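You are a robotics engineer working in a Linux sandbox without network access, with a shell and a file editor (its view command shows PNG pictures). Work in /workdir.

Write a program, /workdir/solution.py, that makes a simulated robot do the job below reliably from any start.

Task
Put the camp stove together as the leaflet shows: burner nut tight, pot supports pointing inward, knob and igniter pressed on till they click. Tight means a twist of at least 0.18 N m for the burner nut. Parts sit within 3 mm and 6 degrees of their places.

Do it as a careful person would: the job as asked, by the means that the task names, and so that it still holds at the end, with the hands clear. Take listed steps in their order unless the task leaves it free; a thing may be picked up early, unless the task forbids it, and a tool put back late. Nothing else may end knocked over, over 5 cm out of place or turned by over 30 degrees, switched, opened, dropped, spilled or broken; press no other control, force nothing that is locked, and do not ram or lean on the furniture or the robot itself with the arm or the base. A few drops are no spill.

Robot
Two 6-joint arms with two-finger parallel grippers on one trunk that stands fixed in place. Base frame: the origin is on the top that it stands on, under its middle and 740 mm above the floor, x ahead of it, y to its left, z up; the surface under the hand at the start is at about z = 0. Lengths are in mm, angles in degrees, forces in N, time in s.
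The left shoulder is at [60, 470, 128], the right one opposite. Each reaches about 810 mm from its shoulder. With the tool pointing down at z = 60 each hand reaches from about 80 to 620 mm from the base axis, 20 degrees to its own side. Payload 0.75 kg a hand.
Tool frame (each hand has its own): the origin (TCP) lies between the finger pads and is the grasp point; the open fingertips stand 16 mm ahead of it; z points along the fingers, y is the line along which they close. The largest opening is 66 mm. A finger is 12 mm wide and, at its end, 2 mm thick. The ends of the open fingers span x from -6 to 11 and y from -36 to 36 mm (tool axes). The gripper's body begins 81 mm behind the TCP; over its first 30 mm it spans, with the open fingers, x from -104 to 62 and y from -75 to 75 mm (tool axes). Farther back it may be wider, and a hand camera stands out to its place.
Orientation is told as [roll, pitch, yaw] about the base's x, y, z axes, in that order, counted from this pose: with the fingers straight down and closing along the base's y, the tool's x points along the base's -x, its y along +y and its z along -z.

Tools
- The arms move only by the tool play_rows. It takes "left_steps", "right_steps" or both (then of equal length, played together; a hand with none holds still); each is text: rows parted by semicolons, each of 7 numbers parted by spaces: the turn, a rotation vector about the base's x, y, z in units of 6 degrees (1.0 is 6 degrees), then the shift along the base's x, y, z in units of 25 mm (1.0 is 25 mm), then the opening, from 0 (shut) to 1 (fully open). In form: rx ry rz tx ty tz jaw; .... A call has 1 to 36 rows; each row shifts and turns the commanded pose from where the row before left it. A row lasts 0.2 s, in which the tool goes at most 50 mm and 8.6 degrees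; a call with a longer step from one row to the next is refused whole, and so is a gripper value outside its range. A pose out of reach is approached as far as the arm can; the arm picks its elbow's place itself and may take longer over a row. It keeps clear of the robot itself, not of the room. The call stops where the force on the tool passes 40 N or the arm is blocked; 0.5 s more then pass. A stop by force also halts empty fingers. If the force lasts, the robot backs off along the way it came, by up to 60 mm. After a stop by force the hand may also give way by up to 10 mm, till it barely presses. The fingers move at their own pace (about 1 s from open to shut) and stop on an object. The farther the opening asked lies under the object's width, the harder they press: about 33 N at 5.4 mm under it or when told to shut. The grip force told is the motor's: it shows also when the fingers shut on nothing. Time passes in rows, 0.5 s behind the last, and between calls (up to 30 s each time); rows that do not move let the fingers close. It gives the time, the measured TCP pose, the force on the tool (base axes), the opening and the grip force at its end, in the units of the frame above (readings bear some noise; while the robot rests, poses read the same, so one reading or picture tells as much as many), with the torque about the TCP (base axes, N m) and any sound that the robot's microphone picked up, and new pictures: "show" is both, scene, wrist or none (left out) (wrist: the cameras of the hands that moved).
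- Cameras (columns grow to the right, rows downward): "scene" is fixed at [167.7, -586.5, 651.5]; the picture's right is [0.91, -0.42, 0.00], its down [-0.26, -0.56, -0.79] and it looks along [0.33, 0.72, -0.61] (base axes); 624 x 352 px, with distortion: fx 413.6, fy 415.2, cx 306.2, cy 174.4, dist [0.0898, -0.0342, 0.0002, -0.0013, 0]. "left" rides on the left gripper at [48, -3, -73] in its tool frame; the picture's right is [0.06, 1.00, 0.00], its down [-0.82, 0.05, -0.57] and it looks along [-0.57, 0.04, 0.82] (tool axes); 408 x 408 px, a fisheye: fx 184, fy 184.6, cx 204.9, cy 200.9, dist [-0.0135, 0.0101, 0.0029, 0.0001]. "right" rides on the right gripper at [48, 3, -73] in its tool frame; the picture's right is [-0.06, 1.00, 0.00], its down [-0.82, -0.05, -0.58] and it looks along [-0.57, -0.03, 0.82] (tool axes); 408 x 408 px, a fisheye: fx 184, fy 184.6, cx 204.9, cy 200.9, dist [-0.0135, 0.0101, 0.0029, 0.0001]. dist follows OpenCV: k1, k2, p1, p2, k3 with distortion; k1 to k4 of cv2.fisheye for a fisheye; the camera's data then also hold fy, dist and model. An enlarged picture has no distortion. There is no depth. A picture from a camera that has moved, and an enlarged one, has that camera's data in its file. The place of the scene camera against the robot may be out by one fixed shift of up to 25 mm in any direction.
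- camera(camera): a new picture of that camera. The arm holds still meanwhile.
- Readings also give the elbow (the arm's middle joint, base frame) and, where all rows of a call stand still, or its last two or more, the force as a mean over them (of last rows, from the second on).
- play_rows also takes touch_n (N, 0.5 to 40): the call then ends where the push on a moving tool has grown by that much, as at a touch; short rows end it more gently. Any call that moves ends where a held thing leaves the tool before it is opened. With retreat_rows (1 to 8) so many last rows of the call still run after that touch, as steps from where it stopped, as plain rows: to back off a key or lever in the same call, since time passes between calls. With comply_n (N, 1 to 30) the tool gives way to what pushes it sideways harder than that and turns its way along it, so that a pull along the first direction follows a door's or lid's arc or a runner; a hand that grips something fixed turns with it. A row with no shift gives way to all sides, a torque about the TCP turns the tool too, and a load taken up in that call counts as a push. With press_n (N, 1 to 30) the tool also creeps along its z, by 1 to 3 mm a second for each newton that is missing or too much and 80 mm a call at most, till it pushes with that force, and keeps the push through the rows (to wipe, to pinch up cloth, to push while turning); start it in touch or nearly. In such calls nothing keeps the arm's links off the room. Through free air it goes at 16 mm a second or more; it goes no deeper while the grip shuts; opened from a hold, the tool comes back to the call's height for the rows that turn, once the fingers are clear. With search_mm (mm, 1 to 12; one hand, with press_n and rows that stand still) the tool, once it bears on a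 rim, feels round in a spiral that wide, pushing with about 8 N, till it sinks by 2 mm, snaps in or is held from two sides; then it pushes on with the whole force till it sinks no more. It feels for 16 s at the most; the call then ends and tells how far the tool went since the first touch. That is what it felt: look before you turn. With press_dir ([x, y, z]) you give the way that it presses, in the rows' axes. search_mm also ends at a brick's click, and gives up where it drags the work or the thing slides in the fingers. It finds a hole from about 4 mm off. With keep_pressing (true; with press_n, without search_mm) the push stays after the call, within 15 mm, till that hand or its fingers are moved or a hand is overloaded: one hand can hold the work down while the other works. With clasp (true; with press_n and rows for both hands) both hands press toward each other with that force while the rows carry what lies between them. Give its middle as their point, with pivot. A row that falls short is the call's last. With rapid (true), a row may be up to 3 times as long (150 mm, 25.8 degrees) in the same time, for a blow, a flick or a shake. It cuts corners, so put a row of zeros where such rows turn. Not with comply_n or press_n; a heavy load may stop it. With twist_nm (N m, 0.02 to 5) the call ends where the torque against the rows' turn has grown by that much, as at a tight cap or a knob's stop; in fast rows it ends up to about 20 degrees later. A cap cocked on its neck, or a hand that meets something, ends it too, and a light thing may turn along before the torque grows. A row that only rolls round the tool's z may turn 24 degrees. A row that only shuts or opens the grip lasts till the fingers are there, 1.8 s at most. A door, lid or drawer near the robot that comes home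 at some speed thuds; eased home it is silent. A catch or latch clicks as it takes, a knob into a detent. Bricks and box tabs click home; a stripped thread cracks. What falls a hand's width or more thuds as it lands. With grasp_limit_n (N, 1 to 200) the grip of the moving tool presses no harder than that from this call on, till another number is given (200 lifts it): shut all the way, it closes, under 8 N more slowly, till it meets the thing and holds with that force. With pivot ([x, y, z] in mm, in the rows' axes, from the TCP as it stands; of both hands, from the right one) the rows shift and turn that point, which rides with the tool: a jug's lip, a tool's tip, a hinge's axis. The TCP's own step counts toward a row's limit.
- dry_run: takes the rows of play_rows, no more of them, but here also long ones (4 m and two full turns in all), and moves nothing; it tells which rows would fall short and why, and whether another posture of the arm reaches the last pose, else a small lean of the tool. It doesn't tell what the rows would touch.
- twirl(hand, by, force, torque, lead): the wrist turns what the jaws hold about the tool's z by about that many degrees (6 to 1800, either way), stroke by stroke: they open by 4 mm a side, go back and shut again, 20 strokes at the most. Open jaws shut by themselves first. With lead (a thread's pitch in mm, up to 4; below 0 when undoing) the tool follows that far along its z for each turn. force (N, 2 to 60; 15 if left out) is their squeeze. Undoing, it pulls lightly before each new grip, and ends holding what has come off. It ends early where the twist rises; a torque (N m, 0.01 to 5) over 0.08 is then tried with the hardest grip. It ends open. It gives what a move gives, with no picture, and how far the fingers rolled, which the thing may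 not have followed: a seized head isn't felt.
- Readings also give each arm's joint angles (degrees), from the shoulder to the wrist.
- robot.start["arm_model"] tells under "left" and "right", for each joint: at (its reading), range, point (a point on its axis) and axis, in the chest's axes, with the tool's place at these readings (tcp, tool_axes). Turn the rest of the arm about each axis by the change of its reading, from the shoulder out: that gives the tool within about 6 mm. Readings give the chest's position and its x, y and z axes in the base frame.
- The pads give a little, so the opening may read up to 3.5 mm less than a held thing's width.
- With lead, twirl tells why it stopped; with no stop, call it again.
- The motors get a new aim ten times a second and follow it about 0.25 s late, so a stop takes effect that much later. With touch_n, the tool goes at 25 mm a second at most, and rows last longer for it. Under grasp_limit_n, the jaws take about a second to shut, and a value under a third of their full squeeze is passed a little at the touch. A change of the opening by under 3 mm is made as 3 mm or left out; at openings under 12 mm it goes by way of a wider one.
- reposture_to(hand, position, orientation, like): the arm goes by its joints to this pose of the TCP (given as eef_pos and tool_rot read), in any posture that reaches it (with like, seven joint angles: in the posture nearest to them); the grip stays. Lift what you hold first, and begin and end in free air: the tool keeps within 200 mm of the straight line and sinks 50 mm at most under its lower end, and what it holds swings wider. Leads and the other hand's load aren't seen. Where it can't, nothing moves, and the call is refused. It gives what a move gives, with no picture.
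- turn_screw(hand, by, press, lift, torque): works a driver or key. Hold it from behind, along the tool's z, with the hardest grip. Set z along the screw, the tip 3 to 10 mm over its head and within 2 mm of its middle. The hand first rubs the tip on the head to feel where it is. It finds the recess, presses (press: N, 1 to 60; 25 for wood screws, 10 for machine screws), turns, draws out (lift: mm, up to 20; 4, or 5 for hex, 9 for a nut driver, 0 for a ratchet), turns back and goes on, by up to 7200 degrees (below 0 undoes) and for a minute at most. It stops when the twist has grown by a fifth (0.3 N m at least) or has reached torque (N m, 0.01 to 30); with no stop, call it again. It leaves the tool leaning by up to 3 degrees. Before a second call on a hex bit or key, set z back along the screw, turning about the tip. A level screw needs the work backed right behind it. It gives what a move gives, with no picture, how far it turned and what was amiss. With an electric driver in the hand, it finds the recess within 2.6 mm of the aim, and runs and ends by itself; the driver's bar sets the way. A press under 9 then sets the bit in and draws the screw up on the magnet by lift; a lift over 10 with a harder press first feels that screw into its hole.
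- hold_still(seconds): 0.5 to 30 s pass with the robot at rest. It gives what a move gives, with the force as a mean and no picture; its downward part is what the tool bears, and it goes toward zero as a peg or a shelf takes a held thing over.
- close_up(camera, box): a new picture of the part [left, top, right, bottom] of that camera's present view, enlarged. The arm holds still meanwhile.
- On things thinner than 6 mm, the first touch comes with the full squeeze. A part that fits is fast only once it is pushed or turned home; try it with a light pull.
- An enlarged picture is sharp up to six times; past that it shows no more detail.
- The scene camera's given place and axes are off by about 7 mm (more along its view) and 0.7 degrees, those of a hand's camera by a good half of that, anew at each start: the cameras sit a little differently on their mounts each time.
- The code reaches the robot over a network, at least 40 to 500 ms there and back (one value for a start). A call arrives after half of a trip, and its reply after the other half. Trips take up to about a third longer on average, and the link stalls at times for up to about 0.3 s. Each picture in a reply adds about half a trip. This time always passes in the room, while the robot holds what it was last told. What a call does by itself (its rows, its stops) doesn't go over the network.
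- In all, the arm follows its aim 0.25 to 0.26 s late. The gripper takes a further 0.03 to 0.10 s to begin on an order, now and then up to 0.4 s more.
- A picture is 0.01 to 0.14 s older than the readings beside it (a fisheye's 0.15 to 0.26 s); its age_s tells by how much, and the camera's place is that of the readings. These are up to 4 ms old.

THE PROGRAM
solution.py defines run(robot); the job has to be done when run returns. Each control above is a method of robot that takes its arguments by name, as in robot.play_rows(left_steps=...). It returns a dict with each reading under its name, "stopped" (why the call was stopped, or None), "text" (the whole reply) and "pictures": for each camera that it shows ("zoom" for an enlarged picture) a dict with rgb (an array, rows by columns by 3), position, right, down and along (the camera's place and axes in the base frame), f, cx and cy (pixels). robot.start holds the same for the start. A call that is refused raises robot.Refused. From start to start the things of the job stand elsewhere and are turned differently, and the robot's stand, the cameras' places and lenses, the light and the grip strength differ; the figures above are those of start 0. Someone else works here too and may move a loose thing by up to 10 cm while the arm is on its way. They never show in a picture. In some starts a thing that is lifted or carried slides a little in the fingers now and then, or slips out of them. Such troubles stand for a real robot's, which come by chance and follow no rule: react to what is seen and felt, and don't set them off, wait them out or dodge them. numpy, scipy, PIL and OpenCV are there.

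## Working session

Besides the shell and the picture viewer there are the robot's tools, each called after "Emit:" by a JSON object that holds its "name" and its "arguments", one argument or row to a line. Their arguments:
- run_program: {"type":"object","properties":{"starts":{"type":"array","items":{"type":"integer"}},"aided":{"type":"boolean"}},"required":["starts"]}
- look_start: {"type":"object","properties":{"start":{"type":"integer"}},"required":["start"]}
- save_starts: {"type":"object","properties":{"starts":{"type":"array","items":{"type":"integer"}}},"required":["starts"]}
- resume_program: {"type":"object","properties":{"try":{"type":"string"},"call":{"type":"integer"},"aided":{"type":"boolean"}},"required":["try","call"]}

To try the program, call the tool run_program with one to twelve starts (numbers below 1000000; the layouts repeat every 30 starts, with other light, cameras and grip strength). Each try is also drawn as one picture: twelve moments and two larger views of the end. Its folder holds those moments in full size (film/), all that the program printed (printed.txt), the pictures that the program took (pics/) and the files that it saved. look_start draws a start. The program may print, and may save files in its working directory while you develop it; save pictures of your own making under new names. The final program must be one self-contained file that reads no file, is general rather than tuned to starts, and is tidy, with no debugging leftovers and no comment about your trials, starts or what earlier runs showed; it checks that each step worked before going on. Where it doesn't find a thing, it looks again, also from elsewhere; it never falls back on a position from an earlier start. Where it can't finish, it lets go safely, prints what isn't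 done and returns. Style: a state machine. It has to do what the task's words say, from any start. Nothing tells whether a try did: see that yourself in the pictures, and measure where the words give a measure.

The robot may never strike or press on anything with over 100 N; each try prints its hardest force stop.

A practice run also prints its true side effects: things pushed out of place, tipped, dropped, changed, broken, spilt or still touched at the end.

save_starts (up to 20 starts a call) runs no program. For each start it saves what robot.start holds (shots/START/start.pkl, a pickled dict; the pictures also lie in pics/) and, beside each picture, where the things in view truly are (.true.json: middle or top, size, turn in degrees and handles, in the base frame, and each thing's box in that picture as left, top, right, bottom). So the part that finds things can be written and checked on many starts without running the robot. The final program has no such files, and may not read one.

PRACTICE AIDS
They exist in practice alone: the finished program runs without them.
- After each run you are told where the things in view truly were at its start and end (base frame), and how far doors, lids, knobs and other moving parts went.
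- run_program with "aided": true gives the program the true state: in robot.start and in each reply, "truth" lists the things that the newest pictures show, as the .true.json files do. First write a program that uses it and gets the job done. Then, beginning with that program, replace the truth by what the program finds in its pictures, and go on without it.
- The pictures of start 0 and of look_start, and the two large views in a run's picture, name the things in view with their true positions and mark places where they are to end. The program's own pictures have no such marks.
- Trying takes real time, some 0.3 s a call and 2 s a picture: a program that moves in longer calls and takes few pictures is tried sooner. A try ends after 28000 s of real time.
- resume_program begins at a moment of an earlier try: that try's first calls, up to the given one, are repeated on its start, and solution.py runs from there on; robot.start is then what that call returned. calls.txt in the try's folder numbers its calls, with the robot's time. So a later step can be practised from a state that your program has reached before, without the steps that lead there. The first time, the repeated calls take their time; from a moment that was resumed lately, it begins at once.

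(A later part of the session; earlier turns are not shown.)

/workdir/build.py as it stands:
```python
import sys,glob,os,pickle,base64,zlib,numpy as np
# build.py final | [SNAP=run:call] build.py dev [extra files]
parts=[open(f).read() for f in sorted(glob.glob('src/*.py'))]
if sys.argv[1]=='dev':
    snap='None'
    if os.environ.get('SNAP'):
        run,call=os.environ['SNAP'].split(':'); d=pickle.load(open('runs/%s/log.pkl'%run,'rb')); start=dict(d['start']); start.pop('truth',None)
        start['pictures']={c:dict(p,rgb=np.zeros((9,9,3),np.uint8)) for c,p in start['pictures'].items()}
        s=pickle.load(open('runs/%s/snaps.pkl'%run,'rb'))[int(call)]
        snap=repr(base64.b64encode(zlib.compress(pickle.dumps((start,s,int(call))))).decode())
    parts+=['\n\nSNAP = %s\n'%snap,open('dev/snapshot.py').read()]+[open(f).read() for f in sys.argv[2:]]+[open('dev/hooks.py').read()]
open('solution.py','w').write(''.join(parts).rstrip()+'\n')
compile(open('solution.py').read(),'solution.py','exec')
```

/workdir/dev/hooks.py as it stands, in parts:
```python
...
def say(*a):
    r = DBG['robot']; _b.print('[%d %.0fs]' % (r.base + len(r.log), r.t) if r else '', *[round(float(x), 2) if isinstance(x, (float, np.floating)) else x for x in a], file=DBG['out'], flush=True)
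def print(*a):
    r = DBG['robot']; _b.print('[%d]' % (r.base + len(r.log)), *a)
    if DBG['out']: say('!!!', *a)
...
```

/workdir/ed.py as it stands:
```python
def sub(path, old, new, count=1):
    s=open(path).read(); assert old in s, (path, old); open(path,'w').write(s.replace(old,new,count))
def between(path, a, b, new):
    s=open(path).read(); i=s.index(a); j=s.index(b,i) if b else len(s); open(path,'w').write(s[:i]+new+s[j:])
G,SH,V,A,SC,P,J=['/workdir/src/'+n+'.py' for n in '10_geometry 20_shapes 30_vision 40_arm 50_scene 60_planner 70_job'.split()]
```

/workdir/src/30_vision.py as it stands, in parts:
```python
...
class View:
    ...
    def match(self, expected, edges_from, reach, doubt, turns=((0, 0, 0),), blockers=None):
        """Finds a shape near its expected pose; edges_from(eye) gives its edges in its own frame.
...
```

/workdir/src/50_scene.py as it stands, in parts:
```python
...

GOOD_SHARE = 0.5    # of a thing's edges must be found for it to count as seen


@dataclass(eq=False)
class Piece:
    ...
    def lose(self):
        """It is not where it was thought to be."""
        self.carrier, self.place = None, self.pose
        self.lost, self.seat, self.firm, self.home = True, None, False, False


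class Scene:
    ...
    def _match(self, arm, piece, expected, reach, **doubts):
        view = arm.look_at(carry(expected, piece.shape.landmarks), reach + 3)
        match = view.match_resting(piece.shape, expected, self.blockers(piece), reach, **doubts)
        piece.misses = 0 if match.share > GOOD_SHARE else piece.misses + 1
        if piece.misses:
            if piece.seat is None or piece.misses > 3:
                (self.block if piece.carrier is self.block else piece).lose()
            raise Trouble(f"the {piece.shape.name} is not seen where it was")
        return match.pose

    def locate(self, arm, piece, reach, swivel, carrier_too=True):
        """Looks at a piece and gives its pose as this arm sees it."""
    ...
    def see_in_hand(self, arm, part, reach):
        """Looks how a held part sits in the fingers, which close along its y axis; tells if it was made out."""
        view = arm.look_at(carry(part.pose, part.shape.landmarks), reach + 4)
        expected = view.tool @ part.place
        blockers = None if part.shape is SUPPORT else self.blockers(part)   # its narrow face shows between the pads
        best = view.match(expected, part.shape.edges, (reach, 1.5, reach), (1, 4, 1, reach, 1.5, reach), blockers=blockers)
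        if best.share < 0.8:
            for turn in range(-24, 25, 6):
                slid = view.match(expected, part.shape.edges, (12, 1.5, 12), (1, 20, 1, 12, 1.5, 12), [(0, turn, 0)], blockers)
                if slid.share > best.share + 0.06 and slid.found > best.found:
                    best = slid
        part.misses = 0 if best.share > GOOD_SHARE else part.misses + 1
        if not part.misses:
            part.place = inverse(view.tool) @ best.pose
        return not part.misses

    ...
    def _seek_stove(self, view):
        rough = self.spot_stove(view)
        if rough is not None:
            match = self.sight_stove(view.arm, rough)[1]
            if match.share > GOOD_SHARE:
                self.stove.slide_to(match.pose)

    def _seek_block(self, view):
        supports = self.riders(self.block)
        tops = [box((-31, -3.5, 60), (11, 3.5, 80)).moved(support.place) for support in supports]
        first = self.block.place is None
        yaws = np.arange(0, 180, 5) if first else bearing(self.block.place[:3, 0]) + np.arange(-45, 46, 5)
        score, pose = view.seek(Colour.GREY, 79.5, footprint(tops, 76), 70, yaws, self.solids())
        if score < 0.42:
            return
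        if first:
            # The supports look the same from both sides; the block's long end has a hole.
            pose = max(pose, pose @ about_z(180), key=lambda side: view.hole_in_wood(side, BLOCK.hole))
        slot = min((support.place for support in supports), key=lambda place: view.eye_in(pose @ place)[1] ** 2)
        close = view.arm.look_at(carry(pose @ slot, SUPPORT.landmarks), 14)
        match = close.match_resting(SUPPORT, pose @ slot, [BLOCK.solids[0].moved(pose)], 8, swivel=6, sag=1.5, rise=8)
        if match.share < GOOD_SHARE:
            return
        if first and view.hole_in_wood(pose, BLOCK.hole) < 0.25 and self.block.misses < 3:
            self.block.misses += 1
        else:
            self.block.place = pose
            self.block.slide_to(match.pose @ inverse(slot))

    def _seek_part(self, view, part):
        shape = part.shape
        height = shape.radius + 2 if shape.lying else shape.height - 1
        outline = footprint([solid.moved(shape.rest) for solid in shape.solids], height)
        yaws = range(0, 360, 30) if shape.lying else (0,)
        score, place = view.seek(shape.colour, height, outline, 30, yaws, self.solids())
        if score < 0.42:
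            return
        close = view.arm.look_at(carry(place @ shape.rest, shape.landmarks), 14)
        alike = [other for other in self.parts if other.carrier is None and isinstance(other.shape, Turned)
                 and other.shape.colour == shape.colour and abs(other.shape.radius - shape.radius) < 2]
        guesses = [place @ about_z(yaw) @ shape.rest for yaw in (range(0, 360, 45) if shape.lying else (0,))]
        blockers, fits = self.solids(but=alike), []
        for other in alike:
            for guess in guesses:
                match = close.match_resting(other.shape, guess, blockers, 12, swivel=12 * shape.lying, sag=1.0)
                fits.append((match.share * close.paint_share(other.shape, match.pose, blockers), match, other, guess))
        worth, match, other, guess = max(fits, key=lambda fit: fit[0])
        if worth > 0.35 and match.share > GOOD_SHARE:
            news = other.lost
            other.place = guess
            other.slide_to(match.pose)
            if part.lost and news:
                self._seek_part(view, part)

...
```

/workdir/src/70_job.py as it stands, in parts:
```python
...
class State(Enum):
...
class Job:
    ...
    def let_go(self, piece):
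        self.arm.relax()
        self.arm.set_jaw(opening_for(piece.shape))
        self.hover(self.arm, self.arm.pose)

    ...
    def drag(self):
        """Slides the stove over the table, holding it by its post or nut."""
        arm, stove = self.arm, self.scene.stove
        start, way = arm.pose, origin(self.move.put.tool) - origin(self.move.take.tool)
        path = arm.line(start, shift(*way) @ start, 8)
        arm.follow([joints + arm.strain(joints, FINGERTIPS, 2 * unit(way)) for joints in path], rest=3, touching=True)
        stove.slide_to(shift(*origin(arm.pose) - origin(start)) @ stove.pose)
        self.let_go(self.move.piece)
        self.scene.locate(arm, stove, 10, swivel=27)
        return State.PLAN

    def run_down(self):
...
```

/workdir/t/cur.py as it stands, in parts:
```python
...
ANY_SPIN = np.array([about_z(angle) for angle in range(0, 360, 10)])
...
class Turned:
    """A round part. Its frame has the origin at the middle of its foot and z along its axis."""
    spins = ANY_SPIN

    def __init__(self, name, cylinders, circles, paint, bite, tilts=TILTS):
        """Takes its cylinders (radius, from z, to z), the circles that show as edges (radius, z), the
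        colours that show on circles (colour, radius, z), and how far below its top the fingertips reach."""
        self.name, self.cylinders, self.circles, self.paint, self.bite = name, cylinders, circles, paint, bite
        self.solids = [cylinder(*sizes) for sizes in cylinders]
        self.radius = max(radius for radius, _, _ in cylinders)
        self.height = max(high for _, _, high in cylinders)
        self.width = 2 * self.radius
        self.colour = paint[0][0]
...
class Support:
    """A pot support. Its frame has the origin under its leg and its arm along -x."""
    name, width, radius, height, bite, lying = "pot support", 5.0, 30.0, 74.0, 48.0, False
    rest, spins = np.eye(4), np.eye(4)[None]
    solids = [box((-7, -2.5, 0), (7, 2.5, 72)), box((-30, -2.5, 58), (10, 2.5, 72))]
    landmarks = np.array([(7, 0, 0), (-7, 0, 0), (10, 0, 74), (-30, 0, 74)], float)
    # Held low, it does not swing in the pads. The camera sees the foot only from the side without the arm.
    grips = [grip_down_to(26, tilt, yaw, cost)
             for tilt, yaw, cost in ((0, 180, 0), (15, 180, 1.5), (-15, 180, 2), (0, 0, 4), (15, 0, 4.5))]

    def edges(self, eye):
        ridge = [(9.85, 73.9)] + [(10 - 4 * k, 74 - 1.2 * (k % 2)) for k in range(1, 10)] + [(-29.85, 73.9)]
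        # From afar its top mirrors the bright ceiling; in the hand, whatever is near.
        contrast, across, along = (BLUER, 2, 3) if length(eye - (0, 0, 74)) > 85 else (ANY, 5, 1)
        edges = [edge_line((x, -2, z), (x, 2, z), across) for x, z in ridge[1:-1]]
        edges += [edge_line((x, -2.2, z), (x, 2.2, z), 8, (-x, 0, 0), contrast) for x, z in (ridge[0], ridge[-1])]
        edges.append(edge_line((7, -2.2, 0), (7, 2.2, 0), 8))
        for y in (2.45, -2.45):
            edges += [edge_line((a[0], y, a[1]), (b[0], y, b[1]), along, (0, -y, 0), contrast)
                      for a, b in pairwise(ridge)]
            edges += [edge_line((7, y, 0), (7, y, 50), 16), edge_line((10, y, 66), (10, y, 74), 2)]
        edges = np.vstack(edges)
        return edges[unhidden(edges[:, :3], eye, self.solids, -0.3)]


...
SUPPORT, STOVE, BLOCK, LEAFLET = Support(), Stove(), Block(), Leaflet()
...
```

```bash
cd /workdir; cat > t/sl.py <<'EOF'
# in-hand slides: 'see' lines in LIFT/APPROACH/ALIGN with a big offset
import glob,re,collections,numpy as np
for f in sorted(glob.glob('runs/02[1-9]_*/say.txt')):
    st=''
    for l in open(f):
        m=re.match(r'\[(\d+) \d+s\] ([A-Z_]+)',l)
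        if m: st=m.group(2)
        m=re.match(r'\[(\d+) (\d+)s\]\s+see (.*?) (\d\.\d\d) (\d+) at .* off \[(.*)\]',l)
        if m and st in ('LIFT','APPROACH','ALIGN') and m.group(3)!='stove base':
            o=np.array(m.group(6).split(),float)
            if np.abs(o[3:]).max()>(2.6 if st=='LIFT' else 1.3) or abs(o[1])>3: print(f[5:16],m.group(1),m.group(2),st,m.group(3),m.group(4),o)
EOF
python3 - < t/sl.py
```

```text
021_start31 449 778 LIFT pot support 0.85 [-0.1 -3.1 -0.5  1.7 -0.  -3.2]
021_start33 519 853 APPROACH pot support 0.51 [-0.2  1.3  0.3  3.2  0.  -1.2]
021_start33 519 853 APPROACH pot support 0.58 [ -0.5 -21.1   1.3   7.2  -0.3   3.3]
021_start33 519 853 APPROACH pot support 0.66 [-0.2 -4.9  0.1  3.3 -0.1 -1.8]
021_start33 519 853 APPROACH pot support 0.83 [-0.3 -1.2  0.4  1.4 -0.3 -5. ]
021_start33 519 853 APPROACH pot support 0.58 [-0.8  6.7  0.5  1.2 -0.3 -4.7]
021_start35 262 522 LIFT flame disc 0.68 [ 0.2 -0.8  0.  -0.1  0.2 -3.9]
021_start35 424 858 LIFT pot support 0.83 [-0.2 -1.6 -0.4  2.  -0.4 -4.8]
021_start35 469 936 LIFT pot support 0.79 [ 0.1 -1.3 -0.3  1.7 -0.  -3.7]
023_start42 485 800 ALIGN pot support 0.76 [ 0.5 -0.3 -0.1  2.4  0.4 -0.5]
023_start43 490 936 LIFT pot support 0.76 [ 0.3 -2.5  0.1  2.9  0.3 -3.7]
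024_start32 171 365 LIFT flame disc 0.78 [-0.1  0.2  0.   3.1  0.4 -0.1]
024_start34 387 700 APPROACH pot support 0.83 [-0.  -1.4 -0.1  0.9  0.  -3.1]
024_start34 417 752 APPROACH pot support 0.85 [-0.  -1.2 -0.2  0.9 -0.1 -3.9]
024_start34 452 820 APPROACH pot support 0.57 [ 0.1 -0.1 -0.3  2.1 -0.1 -3.4]
024_start34 452 820 APPROACH pot support 0.89 [ 0.  -3.1 -0.1  1.8 -0.1 -4.6]
024_start34 452 820 APPROACH pot support 0.84 [-0.  -2.9  0.2  1.9 -0.1 -4.4]
024_start34 452 820 APPROACH pot support 0.84 [-0.  -2.9  0.3  1.9 -0.1 -4.4]
024_start34 452 820 APPROACH pot support 0.75 [-0.1  1.2  0.3  0.3 -0.2 -9.4]
024_start37 438 812 ALIGN pot support 0.84 [ 0.  -1.4  0.   0.8  0.  -2.8]
024_start72 519 941 ALIGN pot support 0.80 [ 0.1 -0.6 -0.2  1.9  0.1 -0.5]
024_start72 562 1042 APPROACH igniter 0.82 [-0.1  1.9 -0.  -2.5 -0.  -0.9]
```

```bash
cd /workdir; cat > t/e6.py <<'EOF'
from ed import *
sub(SC,'''GOOD_SHARE = 0.5    # of a thing's edges must be found for it to count as seen


''','')
sub(SC,'piece.misses = 0 if match.share > GOOD_SHARE else piece.misses + 1','piece.misses = 0 if match.share > piece.shape.least_share else piece.misses + 1')
sub(SC,'part.misses = 0 if best.share > GOOD_SHARE else part.misses + 1','part.misses = 0 if best.share > part.shape.least_share else part.misses + 1')
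sub(SC,'''            if match.share > GOOD_SHARE:
                self.stove''','''            if match.share > STOVE.least_share:
                self.stove''')
sub(SC,'if match.share < GOOD_SHARE:','if match.share < SUPPORT.least_share:')
sub(SC,'if worth > 0.35 and match.share > GOOD_SHARE:','if worth > 0.35 and match.share > other.shape.least_share:')
sub(J,'if match.share > GOOD_SHARE:','if match.share > STOVE.least_share:')
sub(SH,'''    """A round part. Its frame has the origin at the middle of its foot and z along its axis."""
    spins = ANY_SPIN
''','''    """A round part. Its frame has the origin at the middle of its foot and z along its axis."""
    spins = ANY_SPIN    # the turns about its axis at which a grip may be made
    least_share = 0.5   # of its edges must be found for it to count as seen
''')
sub(SH,'''    rest, spins = np.eye(4), np.eye(4)[None]
''','''    rest, spins, least_share = np.eye(4), np.eye(4)[None], 0.5
''')
sub(SH,'''    spins = ANY_SPIN
    radius, top,''','''    spins, least_share = ANY_SPIN, 0.7      # its sockets alone would also fit a quarter turn off
    radius, top,''')
sub(J,'''        self.let_go(self.move.piece)
        self.scene.locate(arm, stove, 10, swivel=27)
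        return State.PLAN
''','''        stove.lose()    # it swivels as it is pulled, and has to be found anew
        self.let_go(self.move.piece)
        return State.PLAN
''')
EOF
python3 - < t/e6.py; grep -n GOOD_SHARE src/* dev/hooks.py psim.py; python3 build.py final; awk 'length>120 {print FILENAME": "FNR": "length}' src/*.py; cat psim.py; python3 -c "import pyflakes" 2>&1
```

```text
src/30_vision.py: 181: 122
src/30_vision.py: 208: 121
src/30_vision.py: 269: 122
src/40_arm.py: 84: 121
src/50_scene.py: 41: 123
src/50_scene.py: 88: 123
src/50_scene.py: 112: 126
src/50_scene.py: 132: 123
src/50_scene.py: 135: 127
src/60_planner.py: 223: 121
src/60_planner.py: 366: 124
# offline planner simulation on the known layouts (truth), optionally jittered
import sys,time,pickle,glob,numpy as np
from replay import load
from maps import things
np.set_printoptions(precision=1,suppress=True,linewidth=170)
open('t/cur.py','w').write(''.join(open(f).read() for f in sorted(glob.glob('src/*.py')))); S=load('t/cur.py')
N={'brass air collar':S.COLLAR,'wind guard':S.GUARD,'copper burner head':S.HEAD,'flame disc':S.DISC,'burner nut':S.NUT,'red gas knob':S.KNOB,'push igniter':S.IGNITER}
class R:
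    def __init__(s,start): s.start=start
class FA(S.Arm):
    q=None
    @property
    def joints(s): return s.q if s.q is not None else S.backward(s.shoulder,s._read_pose())
def world(n):
    link=S.Link(R(pickle.load(open(f'shots/{n}/start.pkl','rb')))); arms=[FA(link,s) for s in ('left','right')]; sc=S.Scene()
    for t in things(n):
        P=S.standing(*t['centre'][:2],t['yaw']); nm=t['name']
        if nm=='camp stove base': sc.stove.ride(None,P@S.shift(0,23,0))
        elif nm=='leaflet': sc.leaflet.ride(None,P@S.shift(0,-96,0)@S.about_z(90))
        elif nm=='slotted wooden block': sc.block.ride(None,P@S.shift(0,-32.5,0))
        elif nm in N:
            p=next(p for p in sc.parts if p.shape is N[nm]); p.ride(None,P@S.about_z(-90*p.shape.lying)@p.shape.rest)
    return arms,sc
def randomise(sc,rng):
    while True:
        sc.stove.ride(None,S.standing(rng.uniform(180,480),rng.uniform(-140,140),rng.uniform(0,360)))
        sc.block.ride(None,S.standing(rng.uniform(190,460),rng.uniform(-350,-130),rng.uniform(-117,-57)))
        sc.leaflet.ride(None,S.standing(rng.uniform(475,680),rng.uniform(-150,150),rng.uniform(-8,8)))
        pts=S.carry(sc.stove.pose,S.STOVE.landmarks*(1,1,.3)); b=S.carry(sc.block.pose,[(x,y,3) for x in (-75,0,75) for y in (-57,30,122)])
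        if min(s.distance(pts).min() for s in sc.block.solids+sc.leaflet.solids+S.ROBOT)>30 and min(s.distance(b).min() for s in sc.leaflet.solids+S.ROBOT+sc.stove.solids)>30: break
    ps=[p for p in sc.parts if p.shape is not S.SUPPORT]
    for p in ps: p.lost=True
    for p in ps:
        while True:
            x=rng.uniform(55,600); y=rng.uniform(-300,0) if p.shape.lying else rng.uniform(-230,0) if rng.random()<.15 else rng.uniform(0,430)
            if min(np.hypot(x-60,y-470),np.hypot(x-60,y+470))<690 and min(s.distance(np.array([x,y,3.])) for s in sc.solids())>p.shape.radius+25: break
        p.ride(None,S.standing(x,y,rng.uniform(0,360))@p.shape.rest)
def show(st): return '%s t%d q4 %d q6 %d c%.1f'%(st.arm.side[0],st.grip.tilt,*st.arm.joints_for(st.tool)[[3,5]],st.cost)
def simulate(arms,sc,verbose=True):
    pl=S.Planner(sc,arms); log=[]; t0=time.time(); extra=0; worst=0
    for it in range(24):
        part=next((p for p in sc.parts if not p.firm),None)
        if part is None: break
        try:
            m=pl.next_move(part)
            if m is None: raise S.Trouble("no move "+part.shape.name)
            if m.put is None: log.append('   finish %s %s'%(part.shape.name,show(m.take))); part.firm=True; continue
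            drag=m.piece is sc.stove or m.piece.seat
        except S.Trouble as e: log.append('TROUBLE %s'%e); extra=99; break
        goal=m.put.tool@m.take.grip.held
        if drag:
            d=S.origin(m.put.tool)-S.origin(m.take.tool); sc.stove.ride(None,S.shift(*d)@sc.stove.pose); extra+=1; what='DRAG %s to %s by %s'%(d[:2],S.origin(sc.stove.pose)[:2],m.piece.shape.name)
        elif m.seat: m.piece.ride(sc.stove,sc.stove.pose@m.seat.pose); m.piece.seat=m.seat; m.piece.firm=not m.seat.perch; what=m.piece.shape.name
        else: m.piece.ride(None,goal@S.inverse(m.put.spin)); extra+=1; what='RELAY %s to %s'%(m.piece.shape.name,S.origin(goal)[:2])
        worst=max(worst,m.cost); log.append('   %-40s %s -> %s = %.1f'%(what,show(m.take),show(m.put),m.cost))
    else: log.append('LOOP'); extra=98
    if verbose or extra>50: print('\n'.join(l for l in log if verbose>1 or l.strip()[0].isupper() or 'ign' in l or float(l.split('= ')[-1] if '= ' in l else 0)>3))
    return extra,round(worst,1),round(time.time()-t0)
if __name__=='__main__':
    if sys.argv[1]=='r':
        for seed in range(int(sys.argv[2]),int(sys.argv[3])):
            arms,sc=world(0); randomise(sc,np.random.default_rng(seed)); p=S.origin(sc.stove.pose)[:2].copy(); print('seed',seed,p,simulate(arms,sc,int(sys.argv[4]) if len(sys.argv)>4 else 0),flush=True)
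    else:
        for n in sys.argv[2:]:
            arms,sc=world(int(n)); print('layout',n,S.origin(sc.stove.pose)[:2]); print('  ',simulate(arms,sc,int(sys.argv[1])),flush=True)
Traceback (most recent call last):
  File "<string>", line 1, in <module>
    import pyflakes
ModuleNotFoundError: No module named 'pyflakes'
```

```bash
cd /workdir && wc -l src/*
```

```text
  135 src/10_geometry.py
  311 src/20_shapes.py
  274 src/30_vision.py
  261 src/40_arm.py
  233 src/50_scene.py
  382 src/60_planner.py
  452 src/70_job.py
 2048 total
```

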